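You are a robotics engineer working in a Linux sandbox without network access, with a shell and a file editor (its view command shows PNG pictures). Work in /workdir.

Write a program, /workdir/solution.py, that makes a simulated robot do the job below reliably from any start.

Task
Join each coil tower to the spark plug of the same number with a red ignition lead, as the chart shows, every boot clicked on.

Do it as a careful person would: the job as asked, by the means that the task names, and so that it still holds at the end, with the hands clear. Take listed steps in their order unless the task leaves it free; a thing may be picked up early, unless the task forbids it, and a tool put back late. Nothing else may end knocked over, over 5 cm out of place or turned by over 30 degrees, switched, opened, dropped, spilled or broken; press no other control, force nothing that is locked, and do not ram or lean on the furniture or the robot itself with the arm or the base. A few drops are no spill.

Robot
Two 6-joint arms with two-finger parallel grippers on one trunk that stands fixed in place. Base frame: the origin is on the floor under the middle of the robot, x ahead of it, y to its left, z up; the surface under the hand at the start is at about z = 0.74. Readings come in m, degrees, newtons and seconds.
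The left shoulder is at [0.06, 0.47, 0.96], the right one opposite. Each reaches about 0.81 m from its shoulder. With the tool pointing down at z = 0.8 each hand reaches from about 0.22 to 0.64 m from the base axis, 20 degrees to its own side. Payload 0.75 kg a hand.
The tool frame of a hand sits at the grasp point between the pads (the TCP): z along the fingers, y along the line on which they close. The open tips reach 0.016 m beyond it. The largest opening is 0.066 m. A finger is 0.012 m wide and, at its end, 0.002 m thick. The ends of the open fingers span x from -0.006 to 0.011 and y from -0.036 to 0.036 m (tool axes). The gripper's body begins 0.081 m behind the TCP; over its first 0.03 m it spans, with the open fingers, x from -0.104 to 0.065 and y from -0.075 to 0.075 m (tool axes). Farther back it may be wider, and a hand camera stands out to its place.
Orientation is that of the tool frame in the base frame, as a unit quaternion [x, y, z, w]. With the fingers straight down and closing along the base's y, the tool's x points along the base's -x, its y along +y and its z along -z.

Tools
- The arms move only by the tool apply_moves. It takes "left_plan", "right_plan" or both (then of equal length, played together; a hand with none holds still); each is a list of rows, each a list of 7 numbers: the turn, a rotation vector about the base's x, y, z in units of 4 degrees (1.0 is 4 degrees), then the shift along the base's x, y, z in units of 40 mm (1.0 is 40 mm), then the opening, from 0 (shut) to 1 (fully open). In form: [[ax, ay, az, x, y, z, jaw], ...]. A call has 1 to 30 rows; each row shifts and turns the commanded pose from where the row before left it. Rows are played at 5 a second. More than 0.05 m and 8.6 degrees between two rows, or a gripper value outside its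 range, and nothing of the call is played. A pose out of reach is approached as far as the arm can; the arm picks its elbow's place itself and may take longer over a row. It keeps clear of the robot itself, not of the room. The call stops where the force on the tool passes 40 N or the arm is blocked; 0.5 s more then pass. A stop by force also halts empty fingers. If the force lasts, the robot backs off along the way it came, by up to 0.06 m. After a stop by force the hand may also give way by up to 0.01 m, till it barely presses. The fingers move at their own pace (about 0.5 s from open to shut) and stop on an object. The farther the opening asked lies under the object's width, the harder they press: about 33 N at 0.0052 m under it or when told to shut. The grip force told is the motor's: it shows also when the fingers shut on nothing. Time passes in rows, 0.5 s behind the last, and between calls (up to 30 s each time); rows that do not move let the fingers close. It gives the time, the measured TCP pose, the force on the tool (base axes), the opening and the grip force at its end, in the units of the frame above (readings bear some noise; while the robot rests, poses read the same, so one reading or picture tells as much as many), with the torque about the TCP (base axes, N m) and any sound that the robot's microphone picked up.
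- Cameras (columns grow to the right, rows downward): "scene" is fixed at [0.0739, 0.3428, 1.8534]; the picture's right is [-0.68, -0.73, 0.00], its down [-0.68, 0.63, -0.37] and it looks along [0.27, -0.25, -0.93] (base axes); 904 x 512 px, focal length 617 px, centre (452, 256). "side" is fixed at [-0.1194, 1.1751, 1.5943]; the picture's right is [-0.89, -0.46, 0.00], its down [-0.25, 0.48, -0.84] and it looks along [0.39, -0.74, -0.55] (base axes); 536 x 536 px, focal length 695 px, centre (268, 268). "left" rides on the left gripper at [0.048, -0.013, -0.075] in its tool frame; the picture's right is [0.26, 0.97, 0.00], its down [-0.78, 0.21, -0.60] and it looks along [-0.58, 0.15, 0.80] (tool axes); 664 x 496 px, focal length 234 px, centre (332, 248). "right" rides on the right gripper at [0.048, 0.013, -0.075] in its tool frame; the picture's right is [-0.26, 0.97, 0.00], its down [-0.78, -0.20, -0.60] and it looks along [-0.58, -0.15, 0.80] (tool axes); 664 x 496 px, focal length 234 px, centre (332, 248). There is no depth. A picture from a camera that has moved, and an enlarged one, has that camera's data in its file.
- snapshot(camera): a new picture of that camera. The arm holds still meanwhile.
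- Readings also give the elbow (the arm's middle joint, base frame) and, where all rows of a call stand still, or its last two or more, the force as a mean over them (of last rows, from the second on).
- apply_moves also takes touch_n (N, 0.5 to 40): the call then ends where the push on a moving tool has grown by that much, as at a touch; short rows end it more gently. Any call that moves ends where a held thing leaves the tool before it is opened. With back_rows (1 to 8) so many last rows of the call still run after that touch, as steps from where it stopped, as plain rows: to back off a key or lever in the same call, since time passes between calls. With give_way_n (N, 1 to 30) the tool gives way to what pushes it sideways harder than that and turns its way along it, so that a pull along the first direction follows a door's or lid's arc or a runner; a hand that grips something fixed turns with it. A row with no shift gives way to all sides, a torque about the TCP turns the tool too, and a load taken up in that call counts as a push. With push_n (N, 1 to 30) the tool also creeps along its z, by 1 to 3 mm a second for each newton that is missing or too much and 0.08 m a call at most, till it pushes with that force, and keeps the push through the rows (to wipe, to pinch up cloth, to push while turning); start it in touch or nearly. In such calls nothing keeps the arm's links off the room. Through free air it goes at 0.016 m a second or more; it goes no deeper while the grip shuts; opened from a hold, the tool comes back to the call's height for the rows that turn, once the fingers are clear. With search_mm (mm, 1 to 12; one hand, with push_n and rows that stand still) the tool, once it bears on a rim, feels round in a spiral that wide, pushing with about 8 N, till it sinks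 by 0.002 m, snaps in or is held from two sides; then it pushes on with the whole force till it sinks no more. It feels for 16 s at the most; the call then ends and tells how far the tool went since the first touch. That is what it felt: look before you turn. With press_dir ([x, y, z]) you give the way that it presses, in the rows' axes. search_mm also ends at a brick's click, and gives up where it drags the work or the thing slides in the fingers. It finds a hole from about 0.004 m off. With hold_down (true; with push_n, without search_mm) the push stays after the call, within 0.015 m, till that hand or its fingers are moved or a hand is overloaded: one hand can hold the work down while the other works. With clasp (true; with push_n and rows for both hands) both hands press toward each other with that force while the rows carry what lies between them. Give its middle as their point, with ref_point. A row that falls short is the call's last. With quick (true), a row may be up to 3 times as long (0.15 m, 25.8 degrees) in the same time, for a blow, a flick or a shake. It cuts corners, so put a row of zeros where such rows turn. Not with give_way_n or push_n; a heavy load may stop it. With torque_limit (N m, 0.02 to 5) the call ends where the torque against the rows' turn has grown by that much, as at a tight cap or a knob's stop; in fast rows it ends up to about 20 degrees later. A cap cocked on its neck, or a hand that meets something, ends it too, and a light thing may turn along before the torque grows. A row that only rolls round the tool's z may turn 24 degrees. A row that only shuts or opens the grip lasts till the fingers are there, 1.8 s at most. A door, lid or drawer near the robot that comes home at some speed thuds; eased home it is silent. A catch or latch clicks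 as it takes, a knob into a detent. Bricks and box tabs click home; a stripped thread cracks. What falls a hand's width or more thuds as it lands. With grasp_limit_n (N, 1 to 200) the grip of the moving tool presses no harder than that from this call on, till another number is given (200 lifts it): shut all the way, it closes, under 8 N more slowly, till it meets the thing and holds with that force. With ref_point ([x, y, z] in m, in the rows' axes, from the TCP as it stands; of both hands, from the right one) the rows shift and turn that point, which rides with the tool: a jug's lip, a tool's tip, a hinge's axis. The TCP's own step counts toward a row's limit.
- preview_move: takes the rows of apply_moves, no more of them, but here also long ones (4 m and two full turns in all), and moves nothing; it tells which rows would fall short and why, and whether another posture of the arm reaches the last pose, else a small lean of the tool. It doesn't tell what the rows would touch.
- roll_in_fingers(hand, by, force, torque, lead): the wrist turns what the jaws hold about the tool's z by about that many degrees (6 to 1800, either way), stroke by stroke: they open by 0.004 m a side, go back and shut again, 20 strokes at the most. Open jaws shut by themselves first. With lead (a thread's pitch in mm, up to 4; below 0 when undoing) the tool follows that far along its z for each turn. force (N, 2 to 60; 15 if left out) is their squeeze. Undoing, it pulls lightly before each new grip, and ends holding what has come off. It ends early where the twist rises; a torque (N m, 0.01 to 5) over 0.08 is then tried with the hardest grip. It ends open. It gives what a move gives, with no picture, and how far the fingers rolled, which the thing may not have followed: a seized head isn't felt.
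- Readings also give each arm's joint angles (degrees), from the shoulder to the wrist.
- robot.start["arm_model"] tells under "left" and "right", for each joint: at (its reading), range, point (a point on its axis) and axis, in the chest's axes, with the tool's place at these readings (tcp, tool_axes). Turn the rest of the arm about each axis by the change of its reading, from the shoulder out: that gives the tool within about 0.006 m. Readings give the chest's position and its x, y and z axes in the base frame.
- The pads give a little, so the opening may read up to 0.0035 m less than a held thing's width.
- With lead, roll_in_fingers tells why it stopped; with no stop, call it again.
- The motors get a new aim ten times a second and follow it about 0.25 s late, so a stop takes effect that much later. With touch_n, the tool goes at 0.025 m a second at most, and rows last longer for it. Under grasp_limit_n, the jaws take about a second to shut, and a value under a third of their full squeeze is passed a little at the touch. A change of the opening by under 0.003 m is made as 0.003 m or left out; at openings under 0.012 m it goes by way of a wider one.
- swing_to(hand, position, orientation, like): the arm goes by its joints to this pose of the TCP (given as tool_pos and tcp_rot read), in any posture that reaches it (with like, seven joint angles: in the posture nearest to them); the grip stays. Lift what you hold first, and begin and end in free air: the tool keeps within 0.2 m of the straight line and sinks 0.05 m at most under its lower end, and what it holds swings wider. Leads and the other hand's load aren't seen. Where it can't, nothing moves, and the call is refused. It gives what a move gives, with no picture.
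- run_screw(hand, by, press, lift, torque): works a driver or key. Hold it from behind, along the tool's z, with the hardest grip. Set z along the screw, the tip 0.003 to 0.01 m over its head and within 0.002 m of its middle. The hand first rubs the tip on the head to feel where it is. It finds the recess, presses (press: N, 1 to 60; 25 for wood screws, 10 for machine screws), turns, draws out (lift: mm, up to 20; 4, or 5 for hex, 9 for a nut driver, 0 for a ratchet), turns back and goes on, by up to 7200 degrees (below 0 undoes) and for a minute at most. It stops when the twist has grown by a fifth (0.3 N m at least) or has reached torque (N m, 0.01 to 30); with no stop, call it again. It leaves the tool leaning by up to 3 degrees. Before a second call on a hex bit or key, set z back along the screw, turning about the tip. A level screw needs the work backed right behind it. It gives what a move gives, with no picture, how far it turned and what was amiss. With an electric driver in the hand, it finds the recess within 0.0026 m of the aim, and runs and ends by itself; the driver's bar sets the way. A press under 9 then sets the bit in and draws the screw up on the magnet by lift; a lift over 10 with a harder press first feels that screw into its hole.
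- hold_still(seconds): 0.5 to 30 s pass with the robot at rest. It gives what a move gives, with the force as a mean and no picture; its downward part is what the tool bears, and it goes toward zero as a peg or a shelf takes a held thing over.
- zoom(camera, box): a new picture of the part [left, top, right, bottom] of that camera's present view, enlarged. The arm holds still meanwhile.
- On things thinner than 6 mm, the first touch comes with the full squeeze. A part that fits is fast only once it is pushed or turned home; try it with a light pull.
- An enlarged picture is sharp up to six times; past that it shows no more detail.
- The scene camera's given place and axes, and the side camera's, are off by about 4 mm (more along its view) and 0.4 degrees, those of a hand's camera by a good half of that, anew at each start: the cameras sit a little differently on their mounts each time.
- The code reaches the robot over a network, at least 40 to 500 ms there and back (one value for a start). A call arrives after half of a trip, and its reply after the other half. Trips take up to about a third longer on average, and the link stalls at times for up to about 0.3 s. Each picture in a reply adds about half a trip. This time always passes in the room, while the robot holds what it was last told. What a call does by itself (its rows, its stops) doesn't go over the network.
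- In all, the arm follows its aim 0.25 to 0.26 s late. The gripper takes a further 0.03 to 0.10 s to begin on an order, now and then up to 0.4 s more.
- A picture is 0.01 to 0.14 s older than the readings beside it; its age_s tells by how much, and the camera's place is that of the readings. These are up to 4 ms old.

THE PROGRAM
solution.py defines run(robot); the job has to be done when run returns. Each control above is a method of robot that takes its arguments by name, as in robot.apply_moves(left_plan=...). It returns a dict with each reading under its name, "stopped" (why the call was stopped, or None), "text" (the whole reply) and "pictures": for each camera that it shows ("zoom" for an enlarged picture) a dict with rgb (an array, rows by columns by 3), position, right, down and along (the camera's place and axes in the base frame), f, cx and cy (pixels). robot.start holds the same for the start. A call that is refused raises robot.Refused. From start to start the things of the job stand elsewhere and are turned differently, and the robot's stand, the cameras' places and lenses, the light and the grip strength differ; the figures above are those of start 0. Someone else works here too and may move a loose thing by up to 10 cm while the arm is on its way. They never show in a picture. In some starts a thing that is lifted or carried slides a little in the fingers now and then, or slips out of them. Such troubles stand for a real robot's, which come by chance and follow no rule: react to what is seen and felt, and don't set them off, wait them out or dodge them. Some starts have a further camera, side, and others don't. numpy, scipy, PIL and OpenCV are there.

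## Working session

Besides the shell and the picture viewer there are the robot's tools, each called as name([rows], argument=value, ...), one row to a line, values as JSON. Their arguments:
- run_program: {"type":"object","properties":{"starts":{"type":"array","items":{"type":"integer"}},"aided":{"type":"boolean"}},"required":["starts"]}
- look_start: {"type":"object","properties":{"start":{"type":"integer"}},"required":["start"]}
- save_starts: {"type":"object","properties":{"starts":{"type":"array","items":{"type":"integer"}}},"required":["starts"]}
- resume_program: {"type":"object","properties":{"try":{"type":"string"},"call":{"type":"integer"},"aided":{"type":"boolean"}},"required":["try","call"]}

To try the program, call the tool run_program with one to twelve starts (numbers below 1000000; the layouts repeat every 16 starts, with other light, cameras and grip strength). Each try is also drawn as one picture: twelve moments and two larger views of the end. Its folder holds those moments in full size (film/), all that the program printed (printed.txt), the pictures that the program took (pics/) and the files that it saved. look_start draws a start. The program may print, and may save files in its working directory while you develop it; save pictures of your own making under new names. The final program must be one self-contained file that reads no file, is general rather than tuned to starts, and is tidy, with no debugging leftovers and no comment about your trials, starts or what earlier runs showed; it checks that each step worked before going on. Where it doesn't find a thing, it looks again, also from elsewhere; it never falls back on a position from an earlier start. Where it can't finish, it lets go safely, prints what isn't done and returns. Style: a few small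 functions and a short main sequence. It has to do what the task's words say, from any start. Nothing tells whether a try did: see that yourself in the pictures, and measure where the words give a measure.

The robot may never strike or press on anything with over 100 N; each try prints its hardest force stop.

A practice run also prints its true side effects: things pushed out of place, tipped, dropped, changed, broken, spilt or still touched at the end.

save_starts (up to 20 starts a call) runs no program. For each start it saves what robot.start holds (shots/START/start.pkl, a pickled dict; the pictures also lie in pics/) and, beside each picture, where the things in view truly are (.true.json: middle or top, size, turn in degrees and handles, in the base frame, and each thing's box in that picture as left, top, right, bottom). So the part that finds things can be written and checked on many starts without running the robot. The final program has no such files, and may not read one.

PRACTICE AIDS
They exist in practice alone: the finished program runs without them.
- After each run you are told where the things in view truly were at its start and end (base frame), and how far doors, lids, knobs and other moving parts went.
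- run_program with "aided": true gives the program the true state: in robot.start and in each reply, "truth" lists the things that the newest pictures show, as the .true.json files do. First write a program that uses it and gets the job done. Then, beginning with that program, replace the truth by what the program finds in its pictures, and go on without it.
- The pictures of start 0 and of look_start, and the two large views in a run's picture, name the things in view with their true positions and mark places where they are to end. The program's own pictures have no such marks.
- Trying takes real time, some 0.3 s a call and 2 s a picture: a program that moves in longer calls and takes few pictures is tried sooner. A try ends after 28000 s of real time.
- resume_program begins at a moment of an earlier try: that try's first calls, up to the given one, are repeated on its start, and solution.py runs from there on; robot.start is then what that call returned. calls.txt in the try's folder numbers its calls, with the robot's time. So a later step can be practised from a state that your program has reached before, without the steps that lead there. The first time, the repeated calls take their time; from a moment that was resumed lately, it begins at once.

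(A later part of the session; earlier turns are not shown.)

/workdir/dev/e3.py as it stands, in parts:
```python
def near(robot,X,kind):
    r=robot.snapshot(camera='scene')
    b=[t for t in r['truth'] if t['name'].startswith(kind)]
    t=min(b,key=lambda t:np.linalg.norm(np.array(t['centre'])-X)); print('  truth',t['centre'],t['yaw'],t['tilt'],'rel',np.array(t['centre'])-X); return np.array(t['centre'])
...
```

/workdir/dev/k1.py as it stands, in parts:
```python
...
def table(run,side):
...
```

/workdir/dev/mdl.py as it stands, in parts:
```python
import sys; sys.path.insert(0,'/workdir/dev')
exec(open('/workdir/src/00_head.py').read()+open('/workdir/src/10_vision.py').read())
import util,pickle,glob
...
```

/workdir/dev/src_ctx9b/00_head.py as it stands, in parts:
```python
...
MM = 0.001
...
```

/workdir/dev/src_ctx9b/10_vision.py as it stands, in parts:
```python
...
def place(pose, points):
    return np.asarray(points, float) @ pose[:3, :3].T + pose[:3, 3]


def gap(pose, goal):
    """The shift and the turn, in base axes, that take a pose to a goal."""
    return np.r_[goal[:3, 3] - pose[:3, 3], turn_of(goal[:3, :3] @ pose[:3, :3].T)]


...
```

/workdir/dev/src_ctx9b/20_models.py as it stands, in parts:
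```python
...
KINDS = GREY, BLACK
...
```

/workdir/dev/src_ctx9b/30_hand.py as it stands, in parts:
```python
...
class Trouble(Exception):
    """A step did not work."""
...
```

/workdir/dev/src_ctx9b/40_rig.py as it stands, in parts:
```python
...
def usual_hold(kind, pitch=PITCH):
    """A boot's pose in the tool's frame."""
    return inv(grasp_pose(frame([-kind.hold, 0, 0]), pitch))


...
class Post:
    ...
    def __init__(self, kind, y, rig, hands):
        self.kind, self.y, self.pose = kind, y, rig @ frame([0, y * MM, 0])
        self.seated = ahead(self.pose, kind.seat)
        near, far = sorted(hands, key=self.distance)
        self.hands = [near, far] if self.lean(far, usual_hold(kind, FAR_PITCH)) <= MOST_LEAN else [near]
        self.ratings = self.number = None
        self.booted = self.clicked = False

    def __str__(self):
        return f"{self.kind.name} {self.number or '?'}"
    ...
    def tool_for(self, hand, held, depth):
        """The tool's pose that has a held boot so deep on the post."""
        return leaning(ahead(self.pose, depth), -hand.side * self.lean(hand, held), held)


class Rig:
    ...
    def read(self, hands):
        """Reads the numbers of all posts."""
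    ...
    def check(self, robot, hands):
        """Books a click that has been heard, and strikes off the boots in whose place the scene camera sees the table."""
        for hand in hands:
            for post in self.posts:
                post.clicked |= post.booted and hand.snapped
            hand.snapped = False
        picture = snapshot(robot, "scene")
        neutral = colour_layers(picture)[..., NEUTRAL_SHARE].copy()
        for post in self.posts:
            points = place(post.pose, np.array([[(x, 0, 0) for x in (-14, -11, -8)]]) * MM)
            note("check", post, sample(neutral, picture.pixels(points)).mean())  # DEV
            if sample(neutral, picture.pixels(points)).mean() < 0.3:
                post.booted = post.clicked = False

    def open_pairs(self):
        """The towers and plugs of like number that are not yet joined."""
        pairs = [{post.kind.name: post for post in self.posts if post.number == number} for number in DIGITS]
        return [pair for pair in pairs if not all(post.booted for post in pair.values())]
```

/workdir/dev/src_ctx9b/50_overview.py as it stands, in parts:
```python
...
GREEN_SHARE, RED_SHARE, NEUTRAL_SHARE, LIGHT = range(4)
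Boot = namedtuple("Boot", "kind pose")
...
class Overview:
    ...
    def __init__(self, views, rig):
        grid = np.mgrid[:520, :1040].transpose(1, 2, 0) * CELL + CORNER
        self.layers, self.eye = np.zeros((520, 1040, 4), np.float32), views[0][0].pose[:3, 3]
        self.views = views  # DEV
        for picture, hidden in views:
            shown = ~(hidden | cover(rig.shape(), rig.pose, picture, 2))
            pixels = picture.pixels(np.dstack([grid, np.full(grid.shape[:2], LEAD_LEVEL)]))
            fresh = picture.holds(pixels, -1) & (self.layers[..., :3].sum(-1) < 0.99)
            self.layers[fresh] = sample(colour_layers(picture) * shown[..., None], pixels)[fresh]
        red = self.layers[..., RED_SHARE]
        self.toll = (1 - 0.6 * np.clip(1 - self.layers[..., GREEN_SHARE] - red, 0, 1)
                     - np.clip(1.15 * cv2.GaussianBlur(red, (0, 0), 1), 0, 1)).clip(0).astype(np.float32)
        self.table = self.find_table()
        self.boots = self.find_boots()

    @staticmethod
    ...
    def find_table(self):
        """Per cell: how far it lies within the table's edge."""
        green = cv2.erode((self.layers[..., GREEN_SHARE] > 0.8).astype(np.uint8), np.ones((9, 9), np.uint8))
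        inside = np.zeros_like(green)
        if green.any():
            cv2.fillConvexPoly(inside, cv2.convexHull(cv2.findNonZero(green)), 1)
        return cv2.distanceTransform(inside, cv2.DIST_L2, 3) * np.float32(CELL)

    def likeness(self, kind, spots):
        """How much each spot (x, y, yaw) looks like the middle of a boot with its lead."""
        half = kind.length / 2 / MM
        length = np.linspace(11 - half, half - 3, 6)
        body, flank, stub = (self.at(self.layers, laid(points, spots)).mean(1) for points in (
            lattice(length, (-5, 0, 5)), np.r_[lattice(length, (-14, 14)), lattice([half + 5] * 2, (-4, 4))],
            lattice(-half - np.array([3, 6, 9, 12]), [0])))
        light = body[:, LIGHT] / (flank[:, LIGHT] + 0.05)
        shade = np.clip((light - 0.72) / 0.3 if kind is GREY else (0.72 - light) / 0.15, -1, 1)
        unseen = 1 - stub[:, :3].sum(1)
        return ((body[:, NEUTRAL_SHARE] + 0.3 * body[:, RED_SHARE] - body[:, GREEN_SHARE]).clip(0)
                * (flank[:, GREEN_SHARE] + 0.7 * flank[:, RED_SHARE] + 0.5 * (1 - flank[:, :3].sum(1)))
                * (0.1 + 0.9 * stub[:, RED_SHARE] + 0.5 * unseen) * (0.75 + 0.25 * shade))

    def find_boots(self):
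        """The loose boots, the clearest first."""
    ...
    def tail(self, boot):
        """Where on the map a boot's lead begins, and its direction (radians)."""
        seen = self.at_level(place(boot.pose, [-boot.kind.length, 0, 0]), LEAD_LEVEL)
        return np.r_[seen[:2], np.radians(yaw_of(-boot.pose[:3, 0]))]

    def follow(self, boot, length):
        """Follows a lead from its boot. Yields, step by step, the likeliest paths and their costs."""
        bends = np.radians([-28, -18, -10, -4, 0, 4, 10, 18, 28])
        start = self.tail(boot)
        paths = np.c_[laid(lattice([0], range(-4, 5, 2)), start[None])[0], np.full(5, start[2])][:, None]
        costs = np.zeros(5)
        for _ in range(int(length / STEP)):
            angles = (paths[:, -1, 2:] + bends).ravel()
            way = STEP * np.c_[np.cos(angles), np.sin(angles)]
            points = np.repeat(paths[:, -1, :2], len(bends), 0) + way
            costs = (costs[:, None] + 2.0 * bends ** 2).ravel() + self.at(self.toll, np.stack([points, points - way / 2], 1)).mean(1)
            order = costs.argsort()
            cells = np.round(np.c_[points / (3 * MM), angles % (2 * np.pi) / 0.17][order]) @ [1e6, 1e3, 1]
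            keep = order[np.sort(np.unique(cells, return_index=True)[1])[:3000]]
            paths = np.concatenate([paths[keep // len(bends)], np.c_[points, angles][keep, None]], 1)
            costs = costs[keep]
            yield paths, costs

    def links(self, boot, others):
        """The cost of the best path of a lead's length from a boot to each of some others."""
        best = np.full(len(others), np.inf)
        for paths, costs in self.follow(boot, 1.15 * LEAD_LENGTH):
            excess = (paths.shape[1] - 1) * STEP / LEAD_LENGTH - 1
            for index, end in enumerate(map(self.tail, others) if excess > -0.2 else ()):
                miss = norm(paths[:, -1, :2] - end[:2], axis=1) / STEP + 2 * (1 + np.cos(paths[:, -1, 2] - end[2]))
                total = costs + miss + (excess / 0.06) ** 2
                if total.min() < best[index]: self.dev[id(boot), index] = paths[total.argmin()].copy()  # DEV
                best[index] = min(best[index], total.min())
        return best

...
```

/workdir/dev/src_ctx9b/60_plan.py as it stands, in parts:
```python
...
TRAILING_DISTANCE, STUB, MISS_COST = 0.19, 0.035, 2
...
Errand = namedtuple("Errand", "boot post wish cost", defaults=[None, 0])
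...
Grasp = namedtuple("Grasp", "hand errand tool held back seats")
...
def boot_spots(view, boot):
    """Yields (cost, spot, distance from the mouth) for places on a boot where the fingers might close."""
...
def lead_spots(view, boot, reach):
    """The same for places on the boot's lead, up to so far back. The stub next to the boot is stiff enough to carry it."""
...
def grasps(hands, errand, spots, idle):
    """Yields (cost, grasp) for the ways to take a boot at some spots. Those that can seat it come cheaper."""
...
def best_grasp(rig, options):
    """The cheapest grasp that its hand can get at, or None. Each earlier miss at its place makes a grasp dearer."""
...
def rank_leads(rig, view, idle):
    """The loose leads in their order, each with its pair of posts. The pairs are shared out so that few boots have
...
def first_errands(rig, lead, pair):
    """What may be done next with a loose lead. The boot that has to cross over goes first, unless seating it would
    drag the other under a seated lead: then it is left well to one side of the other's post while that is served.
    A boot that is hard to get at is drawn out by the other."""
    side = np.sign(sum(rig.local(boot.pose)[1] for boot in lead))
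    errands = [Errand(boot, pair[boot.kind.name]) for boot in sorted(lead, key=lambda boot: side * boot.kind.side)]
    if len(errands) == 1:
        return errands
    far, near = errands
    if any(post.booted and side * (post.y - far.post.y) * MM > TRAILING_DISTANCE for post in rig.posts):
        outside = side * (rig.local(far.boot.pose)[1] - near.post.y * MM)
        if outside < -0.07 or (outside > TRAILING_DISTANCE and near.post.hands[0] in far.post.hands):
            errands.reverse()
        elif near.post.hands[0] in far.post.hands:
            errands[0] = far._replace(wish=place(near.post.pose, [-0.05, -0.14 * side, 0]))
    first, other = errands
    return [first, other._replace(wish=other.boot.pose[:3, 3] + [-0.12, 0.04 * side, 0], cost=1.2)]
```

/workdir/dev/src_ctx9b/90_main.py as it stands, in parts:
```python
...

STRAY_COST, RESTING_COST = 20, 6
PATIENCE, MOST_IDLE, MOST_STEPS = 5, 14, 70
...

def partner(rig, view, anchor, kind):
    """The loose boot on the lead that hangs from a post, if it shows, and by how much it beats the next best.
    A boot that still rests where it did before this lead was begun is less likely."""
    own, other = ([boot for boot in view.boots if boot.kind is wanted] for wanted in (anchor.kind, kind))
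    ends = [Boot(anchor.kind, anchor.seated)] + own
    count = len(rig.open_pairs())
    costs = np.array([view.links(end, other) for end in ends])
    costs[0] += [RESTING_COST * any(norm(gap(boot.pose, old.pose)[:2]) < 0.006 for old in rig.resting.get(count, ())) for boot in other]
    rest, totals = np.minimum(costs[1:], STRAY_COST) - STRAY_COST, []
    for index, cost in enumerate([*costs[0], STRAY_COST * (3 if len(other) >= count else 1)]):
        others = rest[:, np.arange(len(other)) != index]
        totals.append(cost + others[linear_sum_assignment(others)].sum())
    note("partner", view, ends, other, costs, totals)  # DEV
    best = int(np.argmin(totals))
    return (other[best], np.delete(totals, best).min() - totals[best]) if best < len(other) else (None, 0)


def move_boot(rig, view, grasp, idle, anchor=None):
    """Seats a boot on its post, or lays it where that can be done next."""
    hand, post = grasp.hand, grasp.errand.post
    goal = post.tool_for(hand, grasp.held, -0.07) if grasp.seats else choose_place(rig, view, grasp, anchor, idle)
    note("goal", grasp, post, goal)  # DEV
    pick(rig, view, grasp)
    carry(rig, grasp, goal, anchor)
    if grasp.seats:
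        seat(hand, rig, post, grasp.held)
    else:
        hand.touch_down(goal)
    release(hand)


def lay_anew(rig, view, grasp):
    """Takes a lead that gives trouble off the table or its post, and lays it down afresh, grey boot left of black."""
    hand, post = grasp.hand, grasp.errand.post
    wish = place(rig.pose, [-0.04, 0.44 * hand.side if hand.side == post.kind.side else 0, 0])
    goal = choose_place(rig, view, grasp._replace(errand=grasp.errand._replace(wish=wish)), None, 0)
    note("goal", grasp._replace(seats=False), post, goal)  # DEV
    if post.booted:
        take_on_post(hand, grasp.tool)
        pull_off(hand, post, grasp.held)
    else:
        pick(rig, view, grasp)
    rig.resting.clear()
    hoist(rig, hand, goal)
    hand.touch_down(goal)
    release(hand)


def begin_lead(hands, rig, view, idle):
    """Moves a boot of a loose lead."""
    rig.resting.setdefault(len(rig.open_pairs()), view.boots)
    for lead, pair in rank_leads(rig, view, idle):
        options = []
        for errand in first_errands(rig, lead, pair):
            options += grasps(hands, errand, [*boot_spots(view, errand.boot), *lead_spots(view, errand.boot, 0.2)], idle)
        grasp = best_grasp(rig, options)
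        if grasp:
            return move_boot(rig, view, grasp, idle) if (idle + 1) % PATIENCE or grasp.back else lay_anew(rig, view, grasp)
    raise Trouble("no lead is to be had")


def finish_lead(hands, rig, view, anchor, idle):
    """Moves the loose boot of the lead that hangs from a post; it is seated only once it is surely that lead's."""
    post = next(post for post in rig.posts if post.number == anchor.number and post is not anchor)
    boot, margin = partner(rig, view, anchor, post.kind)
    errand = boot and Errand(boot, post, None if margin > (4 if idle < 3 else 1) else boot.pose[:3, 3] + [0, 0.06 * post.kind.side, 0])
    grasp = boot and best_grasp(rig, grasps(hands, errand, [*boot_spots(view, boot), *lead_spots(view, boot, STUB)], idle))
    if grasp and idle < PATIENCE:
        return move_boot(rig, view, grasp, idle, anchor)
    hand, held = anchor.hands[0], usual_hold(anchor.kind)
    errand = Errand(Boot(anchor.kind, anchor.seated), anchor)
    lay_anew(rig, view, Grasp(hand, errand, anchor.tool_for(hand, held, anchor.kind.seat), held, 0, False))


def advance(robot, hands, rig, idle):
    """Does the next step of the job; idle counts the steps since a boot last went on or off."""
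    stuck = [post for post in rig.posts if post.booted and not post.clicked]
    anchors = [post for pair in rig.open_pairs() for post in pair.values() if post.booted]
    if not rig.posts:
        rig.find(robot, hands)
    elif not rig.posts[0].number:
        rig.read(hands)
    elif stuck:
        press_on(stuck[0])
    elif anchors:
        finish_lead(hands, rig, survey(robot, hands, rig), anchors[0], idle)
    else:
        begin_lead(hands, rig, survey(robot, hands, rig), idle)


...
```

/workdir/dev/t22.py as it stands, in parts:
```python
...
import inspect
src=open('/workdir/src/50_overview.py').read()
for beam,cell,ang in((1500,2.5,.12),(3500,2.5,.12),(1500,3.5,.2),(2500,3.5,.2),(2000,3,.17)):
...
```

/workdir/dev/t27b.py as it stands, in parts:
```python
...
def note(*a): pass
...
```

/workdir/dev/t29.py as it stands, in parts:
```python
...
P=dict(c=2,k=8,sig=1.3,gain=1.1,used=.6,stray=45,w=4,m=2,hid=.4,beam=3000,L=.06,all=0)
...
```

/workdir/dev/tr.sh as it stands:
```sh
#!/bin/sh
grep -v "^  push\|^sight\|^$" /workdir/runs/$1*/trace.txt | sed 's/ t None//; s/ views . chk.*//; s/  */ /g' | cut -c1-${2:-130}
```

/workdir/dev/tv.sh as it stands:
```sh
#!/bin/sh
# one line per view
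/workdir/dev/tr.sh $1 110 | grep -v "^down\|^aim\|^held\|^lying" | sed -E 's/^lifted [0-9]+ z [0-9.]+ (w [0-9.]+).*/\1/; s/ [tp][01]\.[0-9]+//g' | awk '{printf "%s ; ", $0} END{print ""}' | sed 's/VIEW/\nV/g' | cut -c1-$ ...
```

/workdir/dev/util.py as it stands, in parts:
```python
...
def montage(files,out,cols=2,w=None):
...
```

View /workdir/pics/m.png

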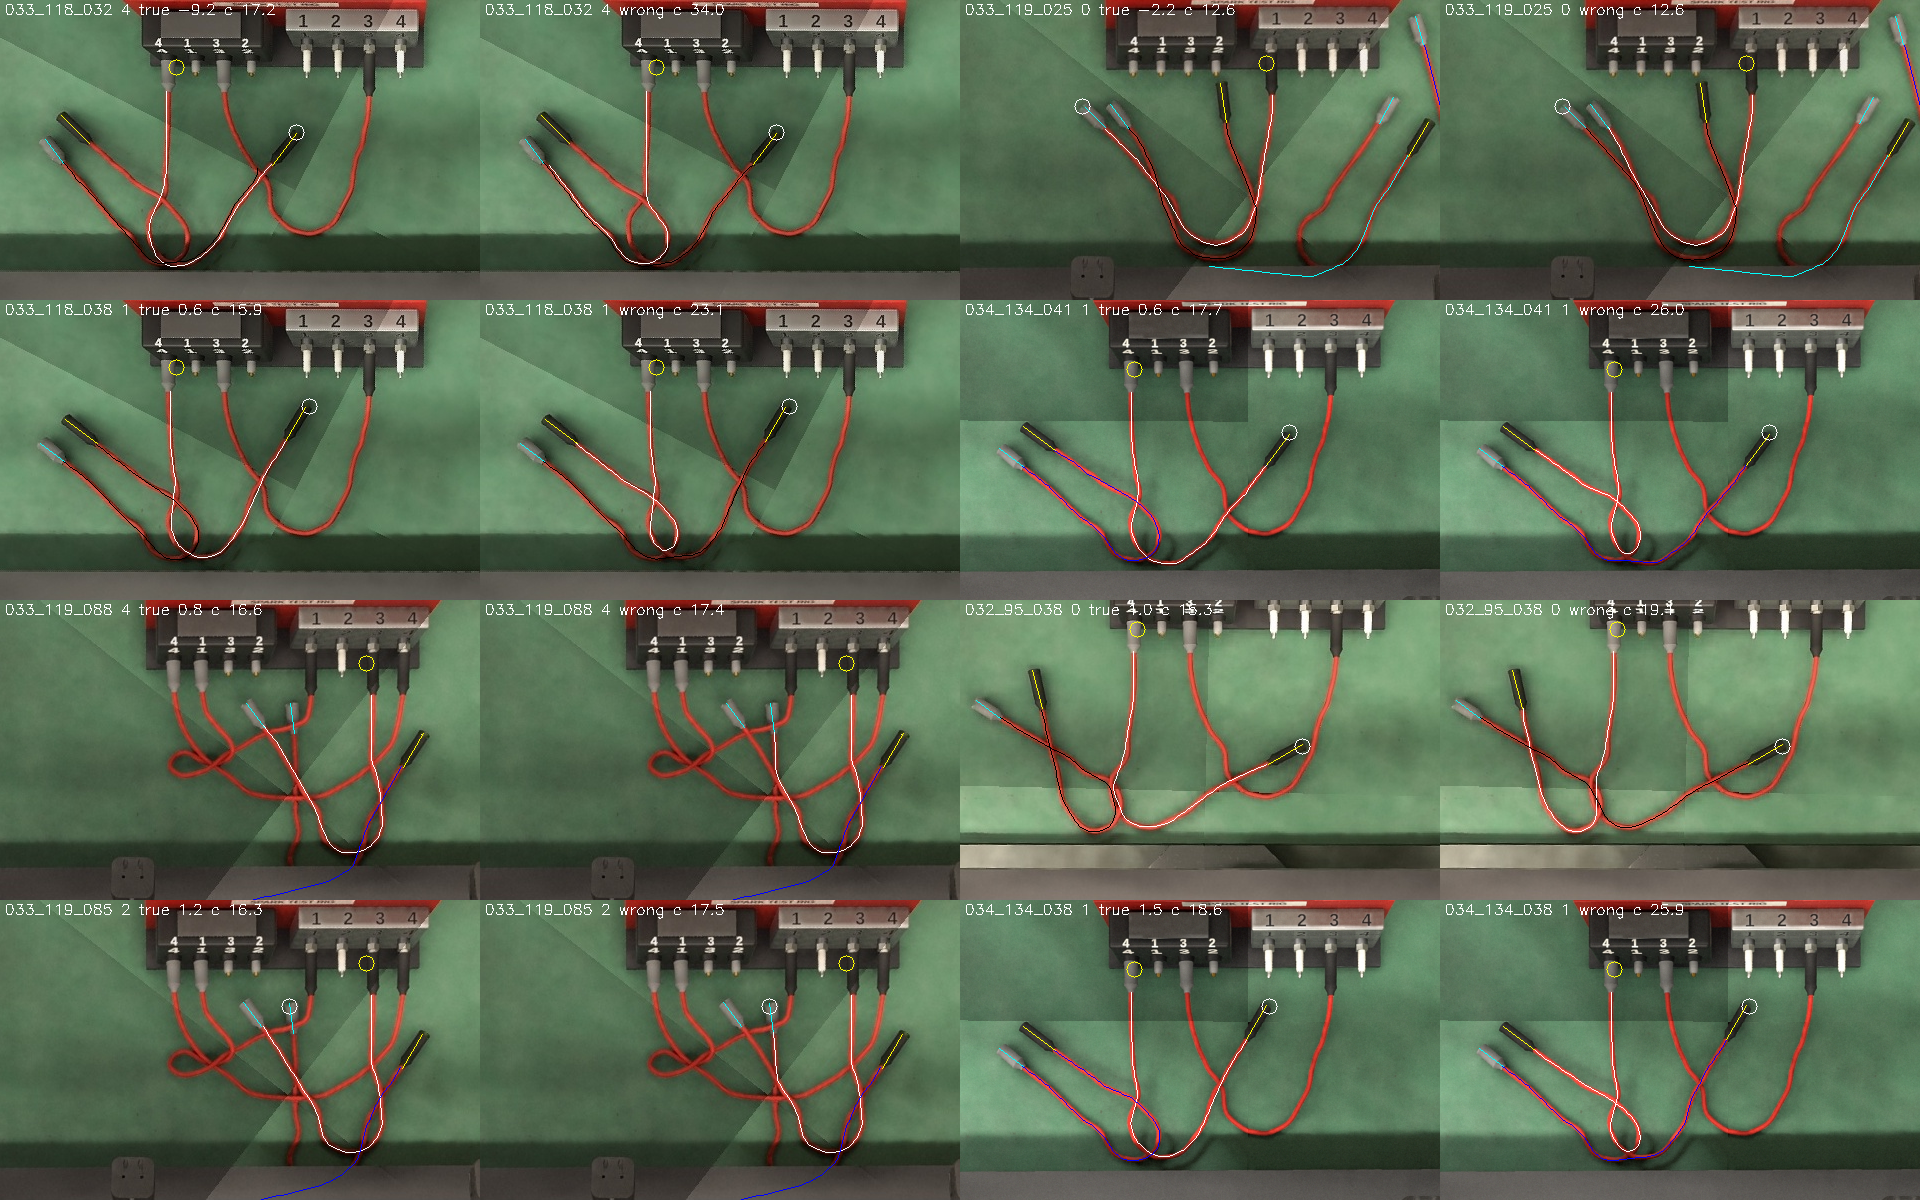

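```bash
cd /workdir && python3 - <<'E'
s=open('dev/t29.py').read()
import re
s=re.sub(r"        s.toll=np.where\(s.table>0.*\n","""        n=int(P.get('strip',41)); far=cv2.dilate(s.find_table(),np.ones((n,n)))==0
        s.toll=(s.toll+P.get('g',0)*np.maximum(cv2.GaussianBlur(s.layers[...,GREEN_SHARE],(0,0),1)**2,far*(1-red))).astype(np.float32)
""",s)
open('dev/t29.py','w').write(s)
E
export OMP_NUM_THREADS=1; O="c=0,k=2,sig=1,gain=1.15,m=1"; python3 dev/t29.py "$O,used=0,stray=20" "$O,g=4,used=0,stray=20" "$O,g=4,used=.6,stray=25" "g=4,used=.6" "g=4,used=0" "g=4,used=.6,c=0,k=8,stray=35" "g=4,used=.6,c=0,k=8,stray=35,hid=.25"
```

```text
c=0,k=2,sig=1,gain=1.15,m=1,used=0,stray=20 72s true cost med/max 4 4
   3_119_076:-6 4_119_023:-5 3_119_073:-5 3_119_082:-4 3_119_079:-4 3_119_088:-3 3_119_085:-2 2_95_035:-1 2_95_047:-0 2_95_041:0 2_95_044:0 2_95_038:0 2_95_032:0 3_119_025:1 3_118_035:1 4_134_035:1 3_118_038:1 4_134_038:1 4_134_041:1 3_118_041:2 2_97_019:2 3_119_039:3 4_111_050:3 3_119_037:3
c=0,k=2,sig=1,gain=1.15,m=1,g=4,used=0,stray=20 74s true cost med/max 4 4
   3_119_076:-6 3_119_073:-4 3_119_079:-4 3_119_082:-3 3_119_088:-3 3_119_085:-3 4_119_023:-1 2_95_035:-1 2_95_041:-0 2_95_044:-0 2_95_038:0 4_134_038:0 3_119_025:0 2_95_032:1 2_95_047:1 3_118_038:1 3_118_035:1 4_134_041:1 4_134_035:1 3_118_041:1 2_97_019:2 3_119_028:2 3_119_039:3 4_111_050:3
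c=0,k=2,sig=1,gain=1.15,m=1,g=4,used=.6,stray=25 72s true cost med/max 4 4
   3_119_076:-5 3_119_085:-3 3_119_073:-3 3_119_088:-3 3_119_082:-2 3_119_079:-2 4_134_038:-1 3_118_035:-1 3_118_038:-1 4_134_035:-1 3_119_045:-1 3_118_041:-0 4_134_041:-0 2_97_019:-0 3_119_025:-0 4_119_023:0 2_95_044:1 2_95_041:1 2_95_047:1 3_119_039:1 4_111_050:1 3_119_028:1 2_95_035:1 2_95_038:1
g=4,used=.6 59s true cost med/max 16 21
   3_119_025:-1 2_95_038:-0 3_119_088:-0 3_119_073:-0 3_119_085:1 3_118_038:1 3_119_076:1 3_118_041:1 4_134_041:1 2_95_041:2 3_119_082:2 3_119_079:2 2_95_044:2 3_118_035:2 4_134_038:2 4_119_023:3 4_134_035:3 2_95_035:3 4_134_032:3 3_119_037:4 2_95_047:4 2_97_019:4 3_119_039:4 3_118_032:4
g=4,used=0 55s true cost med/max 16 21
   2_95_035:-3 2_95_038:-2 2_95_032:-1 2_95_041:-1 3_119_025:-0 2_95_047:1 2_95_044:1 4_111_050:1 3_119_073:1 4_119_023:2 3_119_088:2 3_119_079:2 3_119_085:2 3_119_076:2 3_119_082:3 3_118_038:3 4_134_041:3 3_118_041:3 3_118_035:4 4_134_038:4 4_134_035:4 4_134_032:4 3_119_031:5 2_97_019:5
g=4,used=.6,c=0,k=8,stray=35 48s true cost med/max 8 12
   3_119_079:-1 3_119_082:-1 3_119_073:-1 3_119_076:-0 3_119_085:-0 3_119_025:0 3_119_088:1 3_118_035:1 2_95_041:1 4_134_032:2 2_95_038:2 3_119_037:2 2_95_047:2 4_134_038:2 3_118_038:2 4_134_035:2 4_119_023:2 3_118_041:2 3_119_034:2 3_119_039:2 4_134_041:2 2_95_044:2 3_119_028:3 2_97_019:3
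g=4,used=.6,c=0,k=8,stray=35,hid=.25 44s true cost med/max 8 11
   3_119_079:-1 3_119_088:-1 3_119_073:-1 3_119_076:-0 3_119_082:-0 3_119_085:-0 3_118_035:0 3_119_025:0 2_95_041:1 4_119_023:1 2_95_047:2 4_134_041:2 3_119_037:2 3_119_028:2 3_118_038:2 4_134_035:2 2_95_038:2 3_118_041:2 3_118_032:2 4_134_032:2 2_95_044:2 3_119_039:2 2_95_035:2 2_97_019:2
```

```bash
cd /workdir && sed -i 's/\[:24\]/[:38]/' dev/t29.py; export OMP_NUM_THREADS=1; python3 dev/t29.py "g=4,used=0" "g=4,used=0,strip=999" "g=4,used=0,L=.04" "g=4,used=0,all=1"
```

```text
g=4,used=0 45s true cost med/max 16 21
   2_95_035:-3 2_95_038:-2 2_95_032:-1 2_95_041:-1 3_119_025:-0 2_95_047:1 2_95_044:1 4_111_050:1 3_119_073:1 4_119_023:2 3_119_088:2 3_119_079:2 3_119_085:2 3_119_076:2 3_119_082:3 3_118_038:3 4_134_041:3 3_118_041:3 3_118_035:4 4_134_038:4 4_134_035:4 4_134_032:4 3_119_031:5 2_97_019:5 3_119_045:6 4_135_025:6 3_118_032:6 3_119_028:6 3_119_039:7 3_119_037:7 3_119_034:8 1_80_028:10 3_112_028:13 2_103_023:23 4_113_019:27 3_112_019:33 1_80_019:34 3_119_123:44
g=4,used=0,strip=999 56s true cost med/max 16 21
   3_119_076:-12 3_119_085:-8 3_119_082:-8 3_119_088:-7 3_119_079:-7 3_119_073:-6 4_119_023:-5 2_95_035:-3 2_95_038:-2 2_95_032:-1 2_95_041:-1 3_119_025:0 2_95_047:1 2_95_044:1 4_111_050:1 3_118_038:3 4_134_041:3 4_134_038:4 4_134_035:4 3_119_031:5 2_97_019:5 3_119_028:6 3_119_039:7 3_119_037:7 3_119_034:8 4_135_025:8 3_112_028:13 3_118_041:13 3_118_035:13 3_118_032:14 4_134_032:14 1_80_028:14 2_103_023:23 3_119_123:26 4_113_019:27 3_112_019:33 1_80_019:49 4_122_019:56
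g=4,used=0,L=.04 57s true cost med/max 16 21
   2_95_035:-3 2_95_038:-1 2_95_041:-1 2_95_032:-0 3_119_073:0 2_95_047:1 3_119_025:1 2_95_044:1 3_119_088:1 3_119_079:2 3_119_085:2 3_119_076:2 3_118_038:3 4_134_041:3 3_119_082:3 3_118_041:3 3_118_035:4 4_134_038:4 4_119_023:4 4_134_035:4 2_97_019:6 4_111_050:6 4_134_032:9 3_119_031:10 3_119_039:10 3_119_045:10 3_119_037:11 3_119_028:11 4_135_025:11 3_118_032:11 3_119_034:12 1_80_028:18 3_112_028:21 2_103_023:26 4_113_019:28 3_112_019:40 1_80_019:41 3_119_123:48
g=4,used=0,all=1 54s true cost med/max 17 54
   2_107_045:6 3_109_039:44 2_103_036:49 4_135_036:50 4_116_048:57 4_111_019:58 4_127_019:61 3_119_107:63 3_119_110:63 3_119_104:63 1_80_039:99 1_85_023:99 1_85_034:99 1_85_043:99 2_103_032:99 2_103_047:99 2_107_019:99 2_107_030:99 2_107_050:99 2_107_054:99 2_107_058:99 2_93_019:99 2_93_030:99 2_93_034:99 2_93_038:99 2_93_042:99 2_93_046:99 2_93_056:99 2_93_065:99 2_95_019:99 2_95_053:99 2_95_064:99 2_97_028:99 2_97_039:99 3_109_019:99 3_109_030:99 3_110_019:99 3_110_030:99
```

```bash
cd /workdir && python3 -c "
import cv2; a=cv2.imread('pics/m.png'); cv2.imwrite('pics/m.png',cv2.resize(a[:300,:960],None,fx=1.5,fy=1.5))"; grep -A1 "^partner 45" runs/032_start107/trace.txt; grep -h "^partner [0-9]" runs/03[1-4]*/trace.txt | awk '{print $NF}' | sort -n | uniq -c | tr '\n' ';' | tr -s ' '
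```

```text
partner 45 [59.3  3.6] totals [73.5  0.  56.4] len 0.498
grasp l tower 2 c 0.1   [0.45 0.05] [30. 22.  0.] SEAT
 11 0; 1 0.42; 1 0.438; 1 0.444; 1 0.468; 4 0.474; 10 0.48; 21 0.486; 33 0.492; 45 0.498; 62 0.504; 20 0.51; 2 0.546; 1 0.558;
```

View /workdir/pics/m.png

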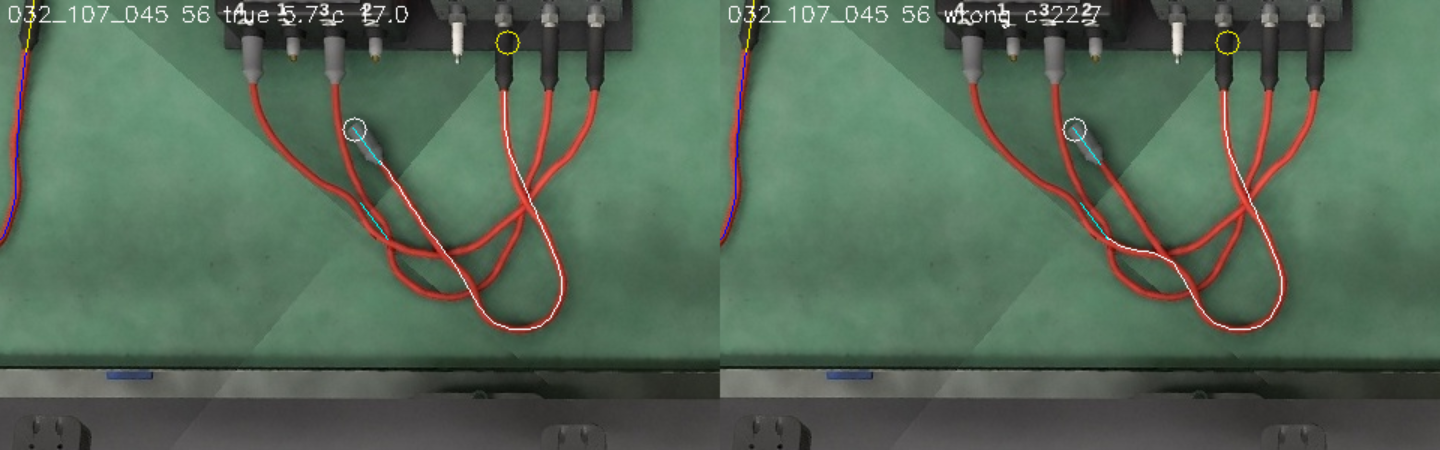

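```bash
cd /workdir && dev/tv.sh 034_start127 200 | sed -E 's/ call [0-9]+ t [0-9.]+//; s/ views [0-9]+ chk[-+0-9. ]*//' | sed -n 12,44p; python3 - <<'E'
import sys,glob; sys.path.insert(0,'/workdir/dev'); import util,cv2,numpy as np
ims=[]
for f in sorted(glob.glob('runs/034_start127/d*_view.jpg'))[11:31]:
    im=np.ascontiguousarray(cv2.imread(f)[60:360,40:-230]); cv2.putText(im,f[-12:-9],(4,32),0,1,(0,255,255),2); ims.append(im)
util.montage(ims,'pics/m.png',5,380)
E
```

```text
V 46 call 349 ; partner 47 [20.7 63.5] totals [ 0. 60.8 39.3] len 0.42 ; grasp l tower 1 c 0.0 [0.39 0.08] [52. 22. 0.] SEAT ; w 0.0212 ; the grasp failed ; 
V 49 call 370 ; partner 50 [ 4. 60.3] totals [ 0. 74.4 56. ] len 0.486 ; grasp l tower 1 c 0.2 [0.38 0.11] [90. 10. 0.] SEAT ; w 0.0187 ; 
V 54 call 410 ; partner leads 0.9:#4[0.4 0.32] ; grasp l plug 4 c 1.3 [0.31 0.29] [-75. 10. 0.] LAY [ 0.45 -0.03] -15.0 ; w 0.0115 ; 
V 56 call 434 ; partner leads 0.1:#4[ 0.3 -0.01] ; grasp l tower 4 c 0.0 [0.42 0.27] [45. 22. 0.] SEAT ; w 0.0191 ; 
V 60 call 484  ; partner 61 [] totals [0.] len 0 ; TAKE_OFF tower 4 ; grasp l tower 4 c 0.0 [0.53 0.13] [ 0. 22. 0.] LAY [0.47 0.41] 45.0 ; 
V 62 call 523 ; partner leads 0.9:#4[0.44 0.27] ; grasp l plug 4 c 1.1 [0.51 0.24] [ 8. 22. 0.] LAY [ 0.45 -0.03] -15.0 ; w 0.0115 ; 
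V 64 call 546 ; partner leads 0.1:#4[ 0.3 -0. ] ; grasp l tower 4 c 0.0 [0.43 0.27] [45. 22. 0.] SEAT ; w 0.0191 ; 
V 68 call 585 ; partner 69 [] totals [0.] len 0 ; TAKE_OFF tower 4 ; grasp l tower 4 c 0.0 [0.53 0.13] [ 0. 22. 0.] LAY [0.47 0.41] 45.0 ; 
V 70 call 623 ; partner leads 0.9:#4[0.43 0.29] ; grasp l plug 4 c 1.1 [0.51 0.25] [ 8. 22. 0.] LAY [ 0.45 -0.03] -15.0 ; w 0.0115 ; 
V 72 call 646 ; partner leads 0.1:#4[ 0.28 -0. ] ; grasp l tower 4 c 0.0 [0.43 0.25] [38. 22. 0.] SEAT ; w 0.0191 ; 
V 76 call 685 ; partner 77 [] totals [0.] len 0 ; TAKE_OFF tower 4 ; grasp l tower 4 c 0.0 [0.53 0.13] [ 0. 22. 0.] LAY [0.47 0.41] 45.0 ; 
V 78 call 724 ; partner leads 0.9:#4[0.43 0.24] ; grasp l plug 4 c 1.1 [0.5 0.2] [-8. 22. 0.] LAY [ 0.45 -0.03] -15.0 ; w 0.0115 ; 
V 80 call 747 ; partner leads 0.1:#4[ 0.3 -0. ] ; grasp l tower 4 c 0.0 [0.43 0.26] [38. 22. 0.] SEAT ; w 0.0191 ; 
V 84 call 787 ; partner 85 [3.8] totals [ 0. 56.2] len 0.486 ; grasp r plug 4 c 0.9 [ 0.43 -0.06] [-30. 22. 0.] SEAT ; w 0.0 ; the grasp failed ; 
V 87 call 808 ; partner 88 [] totals [0.] len 0 ; TAKE_OFF tower 4 ; grasp l tower 4 c 0.9 [0.53 0.13] [ 0. 22. 0.] LAY [0.47 0.41] 45.0 ; 
V 89 call 847 ; partner leads 0.8:#4[0.43 0.32] ; grasp l plug 4 c 1.1 [0.51 0.28] [15. 22. 0.] LAY [ 0.45 -0.03] -15.0 ; w 0.0115 ; 
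V 91 call 870 ; partner leads 0.1:#4[ 0.3 -0.01] ; grasp l tower 4 c 0.0 [0.43 0.26] [45. 22. 0.] SEAT ; w 0.0191 ; 
V 95 call 910 ; partner 96 [] totals [0.] len 0 ; TAKE_OFF tower 4 ; grasp l tower 4 c 0.0 [0.53 0.13] [ 0. 22. 0.] LAY [0.47 0.41] 45.0 ; 
V 97 call 949 ; partner leads 0.9:#4[0.43 0.19] ; grasp l plug 4 c 1.1 [0.43 0.15] [-30. 22. 0.] LAY [ 0.45 -0.03] -15.0 ; w 0.0115 ; 
V 99 call 972 ; partner leads 0.1:#4[ 0.3 -0.01] ; grasp l tower 4 c 0.0 [0.43 0.27] [45. 22. 0.] SEAT ; w 0.0191 ; 
V 103 call 1010 ; partner 104 [3.6] totals [ 0. 56.4] len 0.48 ; grasp r plug 4 c 0.6 [ 0.43 -0.06] [-30. 22. 0.] SEAT ; w 0.0 ; the grasp failed ; 
V 106 call 1031 ; partner 107 [] totals [0.] len 0 ; TAKE_OFF tower 4 ; grasp l tower 4 c 0.6 [0.53 0.13] [ 0. 22. 0.] LAY [0.47 0.41] 45.0 ; 
V 108 call 1070 ; partner leads 0.9:#4[0.43 0.28] ; grasp l plug 4 c 1.1 [0.51 0.25] [ 8. 22. 0.] LAY [ 0.45 -0.03] -15.0 ; w 0.0115 ; 
V 110 call 1093 ; partner leads 0.1:#4[ 0.3 -0.01] ; grasp l tower 4 c 0.0 [0.43 0.26] [45. 22. 0.] SEAT ; w 0.0191 ; 
V 114 call 1131 ; partner 115 [10.7] totals [ 0. 49.3] len 0.546 ; grasp r plug 4 c 2.7 [ 0.38 -0.03] [150. 10. -22.] SEAT ; w 0.0043 ; the grasp failed ; 
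V 117 call 1158 ; partner 118 [] totals [0.] len 0 ; TAKE_OFF tower 4 ; grasp l tower 4 c 2.7 [0.53 0.13] [ 0. 22. 0.] LAY [0.47 0.41] 45.0 ; 
V 119 call 1197 ; partner leads 0.8:#4[0.43 0.34] ; grasp l plug 4 c 1.1 [0.5 0.31] [22. 22. 0.] LAY [ 0.45 -0.03] -15.0 ; w 0.0115 ; 
V 121 call 1220 ; partner leads 0.1:#4[ 0.3 -0.01] ; grasp l tower 4 c 0.0 [0.44 0.26] [38. 22. 0.] SEAT ; w 0.0194 ; 
V 125 call 1259 ; partner 126 [3.7] totals [ 0. 56.3] len 0.486 ; grasp r plug 4 c 0.9 [ 0.43 -0.07] [-30. 22. 0.] SEAT ; w 0.0 ; the grasp failed ; 
V 128 call 1290  ; partner 129 [] totals [0.] len 0 ; TAKE_OFF tower 4 ; grasp l tower 4 c 0.9 [0.53 0.13] [ 0. 22. 0.] LAY [0.47 0.41] 45.0 ; 
V 130 call 1329 ; partner leads 0.8:#4[0.43 0.35] ; grasp l plug 4 c 1.1 [0.5 0.31] [22. 22. 0.] LAY [ 0.45 -0.03] -15.0 ; w 0.0115 ; 
V 132 call 1352 ; partner leads 0.1:#4[ 0.29 -0. ] ; grasp l tower 4 c 0.0 [0.44 0.25] [38. 22. 0.] SEAT ; w 0.0191 ; 
V 136 call 1391 ; partner 137 [] totals [0.] len 0 ; TAKE_OFF tower 4 ; grasp l tower 4 c 0.0 [0.53 0.13] [ 0. 22. 0.] LAY [0.47 0.41] 45.0 ; 
```

View /workdir/pics/m.png

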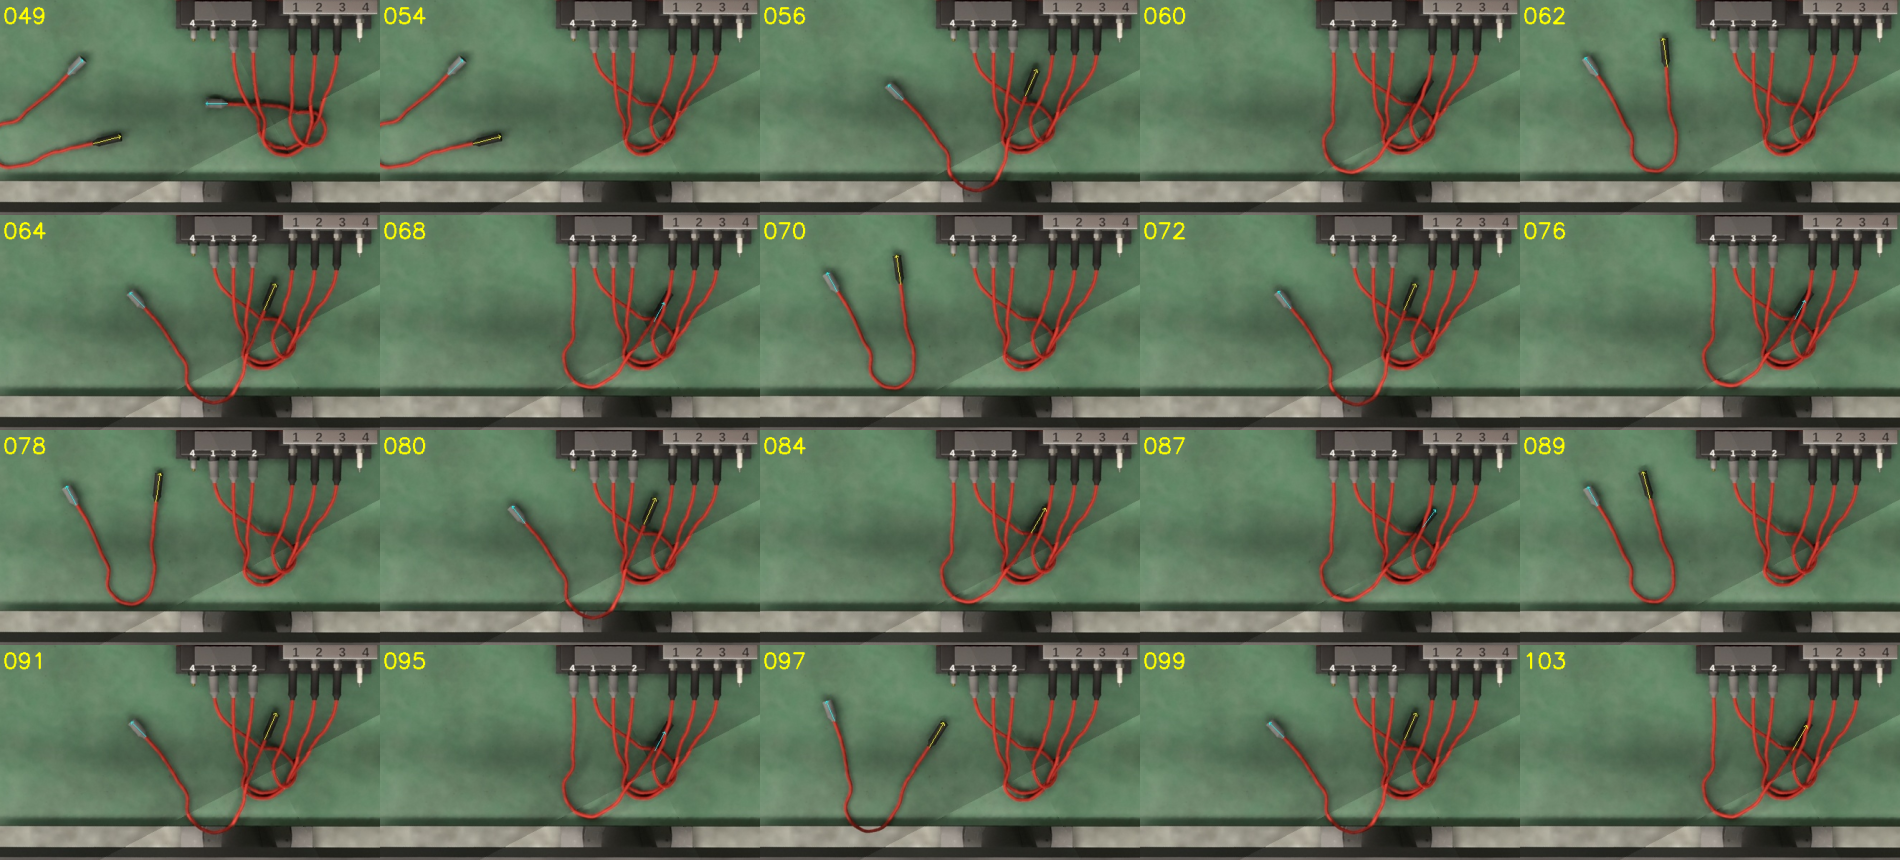

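```bash
cd /workdir && cat dev/ed.py && python3 - <<'E'
import sys; sys.path.insert(0,'dev')
def sub(f,a,b):
    f='/workdir/src/'+f; s=open(f).read(); assert s.count(a)==1,(f,a,s.count(a)); open(f,'w').write(s.replace(a,b))
def between(f,a,z,b):
    f='/workdir/src/'+f; s=open(f).read(); i=s.index(a); j=s.index(z,i); open(f,'w').write(s[:i]+b+s[j:])
between('50_overview.py','        red = self.layers[..., RED_SHARE]\n        self.toll','        self.boots = self.find_boots()','''        self.table = self.find_table()
        self.toll = self.find_toll()
''')
sub('50_overview.py','''    def likeness(self''','''    def find_toll(self):
        """Per cell: what a lead's path pays there. It may be hidden or hang over the edge, but not cross bare table."""
        green, red = self.layers[..., GREEN_SHARE], self.layers[..., RED_SHARE]
        beyond = cv2.dilate(self.table, np.ones((41, 41))) == 0
        toll = 1 - 0.6 * (1 - green - red).clip(0, 1) - (1.1 * cv2.GaussianBlur(red, (0, 0), 1.3)).clip(0, 1)
        return np.float32(toll.clip(0) + 4 * np.maximum(cv2.GaussianBlur(green, (0, 0), 1) ** 2, beyond * (1 - red)))

    def likeness(self''')
sub('50_overview.py','''        bends = np.radians([-28, -18, -10, -4, 0, 4, 10, 18, 28])
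        start = self.tail(boot)
''','''        bends = np.radians([-28, -18, -10, -4, 0, 4, 10, 18, 28])
        start, stiffness = self.tail(boot), 2 * np.abs(bends) + 8 * bends ** 2
''')
sub('50_overview.py','2.0 * bends ** 2).ravel()','stiffness).ravel()')
sub('50_overview.py','costs + miss + (excess / 0.06) ** 2','costs + 2 * miss + (excess / 0.045) ** 2')
sub('40_rig.py','''        self.booted = self.clicked = False

    def __str__''','''        self.booted, self.clicked, self.pulls = False, False, 0

    def __str__''')
sub('70_steps.py','''            post.booted = post.clicked = False
            return hand.exert''','''            post.booted, post.clicked, post.pulls = False, False, post.pulls + 1
            return hand.exert''')
sub('60_plan.py','''    A boot that is hard to get at is drawn out by the other."""''','''    A post that had to be unplugged is served last next time. A boot that is hard to get at is drawn out by the other."""''')
sub('60_plan.py','''    if any(post.booted and side * (post.y - far.post.y) * MM > TRAILING_DISTANCE for post in rig.posts):
''','''    drags = any(post.booted and side * (post.y - far.post.y) * MM > TRAILING_DISTANCE for post in rig.posts)
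    if drags and near.post.pulls % 2 == 0:
''')
sub('90_main.py','STRAY_COST, RESTING_COST = 20, 6','STRAY_COST, RESTING_COST, SURE_MARGIN = 45, 15, 12')
between('90_main.py','def partner(','def move_boot','''def rests(boot, boots):
    return any(norm(gap(boot.pose, other.pose)[:2]) < 0.006 for other in boots)


def partner(rig, view, anchor, kind):
    """The loose boot on the lead that hangs from a post, if it shows, and the boots that it might belong to instead.
    Another lead's boot that still rests where it did before this lead was begun is less likely."""
    count = len(rig.open_pairs())
    rivals = [boot for boot in view.boots if boot.kind is anchor.kind][:count - 1]
    ends, boots = [Boot(anchor.kind, anchor.seated)] + rivals, [boot for boot in view.boots if boot.kind is kind]
    costs = np.array([view.links(end, boots) for end in ends])
    costs[0] += [RESTING_COST * rests(boot, rig.resting.get(count, ())) for boot in boots]
    gains, totals = np.minimum(costs[1:] - STRAY_COST, 0), []
    for index, cost in enumerate([*costs[0], STRAY_COST * (3 if len(boots) >= count else 1)]):
        others = gains[:, np.arange(len(boots)) != index]
        totals.append(cost + others[linear_sum_assignment(others)].sum())
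    note("partner", view, ends, boots, costs, totals)  # DEV
    best, unsure = np.argmin(totals), sum(total < min(totals) + SURE_MARGIN for total in totals) > 1
    if best == len(boots) or (unsure and len(ends) < count):
        return None, []
    return boots[best], [rivals[row] for row in gains[:, best].argsort() if unsure and gains[row, best] < 0]


''')
sub('90_main.py','''def lay_anew(rig, view, grasp):
    """Takes a lead that gives trouble off the table or its post, and lays it down afresh, grey boot left of black."""
    hand, post = grasp.hand, grasp.errand.post
    wish = place(rig.pose, [-0.04, 0.44 * hand.side if hand.side == post.kind.side else 0, 0])
''','''def lay_anew(rig, view, grasp, aside=True):
    """Takes a lead that gives trouble off the table or its post, and lays it down afresh, aside or before the rig."""
    hand, post = grasp.hand, grasp.errand.post
    wish = place(rig.pose, [-0.04, 0.44 * hand.side * aside, 0])
''')
between('90_main.py','def begin_lead(','def advance','''def begin_lead(hands, rig, view, idle):
    """Moves a boot of a loose lead."""
    count = len(rig.open_pairs())
    for lead, pair in rank_leads(rig, view, idle):
        options = []
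        for errand in first_errands(rig, lead, pair):
            options += grasps(hands, errand, [*boot_spots(view, errand.boot), *lead_spots(view, errand.boot, 0.2)], idle)
        grasp = best_grasp(rig, options)
        if grasp:
            rig.resting[count] = [boot for boot in rig.resting.get(count, view.boots) if not rests(boot, lead)]
            if (idle + 1) % PATIENCE or grasp.back:
                return move_boot(rig, view, grasp, idle)
            return lay_anew(rig, view, grasp, aside=grasp.hand.side == grasp.errand.boot.kind.side)
    raise Trouble("no lead is to be had")


def finish_lead(hands, rig, view, anchor, idle):
    """Seats the loose boot of the lead that hangs from a post. Another lead that this boot might belong to is
    lifted away first. Where nothing helps, the lead is taken off its post again."""
    boot, rivals = partner(rig, view, anchor, next(kind for kind in KINDS if kind is not anchor.kind))
    if boot and idle < PATIENCE:
        boot = rivals[0] if rivals else boot
        post = next(post for post in rig.posts if not post.booted and post.kind is boot.kind and (rivals or post.number == anchor.number))
        grasp = best_grasp(rig, grasps(hands, Errand(boot, post), [*boot_spots(view, boot), *lead_spots(view, boot, STUB)], idle))
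        if grasp:
            return lay_anew(rig, view, grasp) if rivals else move_boot(rig, view, grasp, idle, anchor)
    hand, held = anchor.hands[0], usual_hold(anchor.kind)
    errand = Errand(Boot(anchor.kind, anchor.seated), anchor)
    return lay_anew(rig, view, Grasp(hand, errand, anchor.tool_for(hand, held, anchor.kind.seat), held, 0, False))


''')
E
grep -h -A4 "^grasp.* back " runs/034*/trace.txt | grep -v "^down\|^--\|^$" | cut -c1-110 | head -40
```

```text
def sub(path, pairs):
    s=open(path).read()
    for a,b in pairs:
        assert s.count(a)==1,(path,a,s.count(a)); s=s.replace(a,b)
    open(path,'w').write(s)
def between(path, start, end, new):
    s=open(path).read(); a=s.index(start); b=s.index(end,a) if end else len(s); open(path,'w').write(s[:a]+new+s[b:])
grasp l plug 4 c 3.6 back 0.02  [0.43 0.37] [52. 22.  0.] LAY [ 0.42 -0.07] -45.0
lifted 335  z 0.8442 w 0.0054 [-0.8  0.7 -3.7]
VIEW 45 call 349 t None p1.00 t1.00 t0.92 p0.82 views 4 chk +1.00 +1.00 +1.00 +1.00
grasp r plug 3 c 3.1 back 0.03  [ 0.48 -0.43] [-12.  10.   0.] LAY [ 0.41 -0.18] 45.0
lifted 298  z 0.8435 w 0.0056 [ 0.  -0.5 -3.9]
VIEW 43 call 312 t None t1.00 t1.00 p1.00 p0.93 views 4 chk +1.00 +1.00 +1.00 +1.00
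grasp l plug 4 c 4.7 back 0.03  [ 0.43 -0.06] [-32.  22.   0.] LAY [ 0.45 -0.03] -15.0
lifted 1500  z 0.8403 w 0.0054 [ 0.6  0.1 -3.6]
VIEW 146 call 1514 t None p0.66 views 4 chk +1.00 +1.00 +1.00 +1.00 +1.00 +1.00 +1.00
grasp l plug 4 c 5.7 back 0.03  [ 0.44 -0.07] [-42.  22.   0.] LAY [ 0.45 -0.03] -30.0
lifted 1522  z 0.8387 w 0.0036 [ 0.   0.4 -3.8]
VIEW 148 call 1536 t None p1.00 views 4 chk +1.00 +1.00 +1.00 +1.00 +1.00 +1.00 +1.00
```

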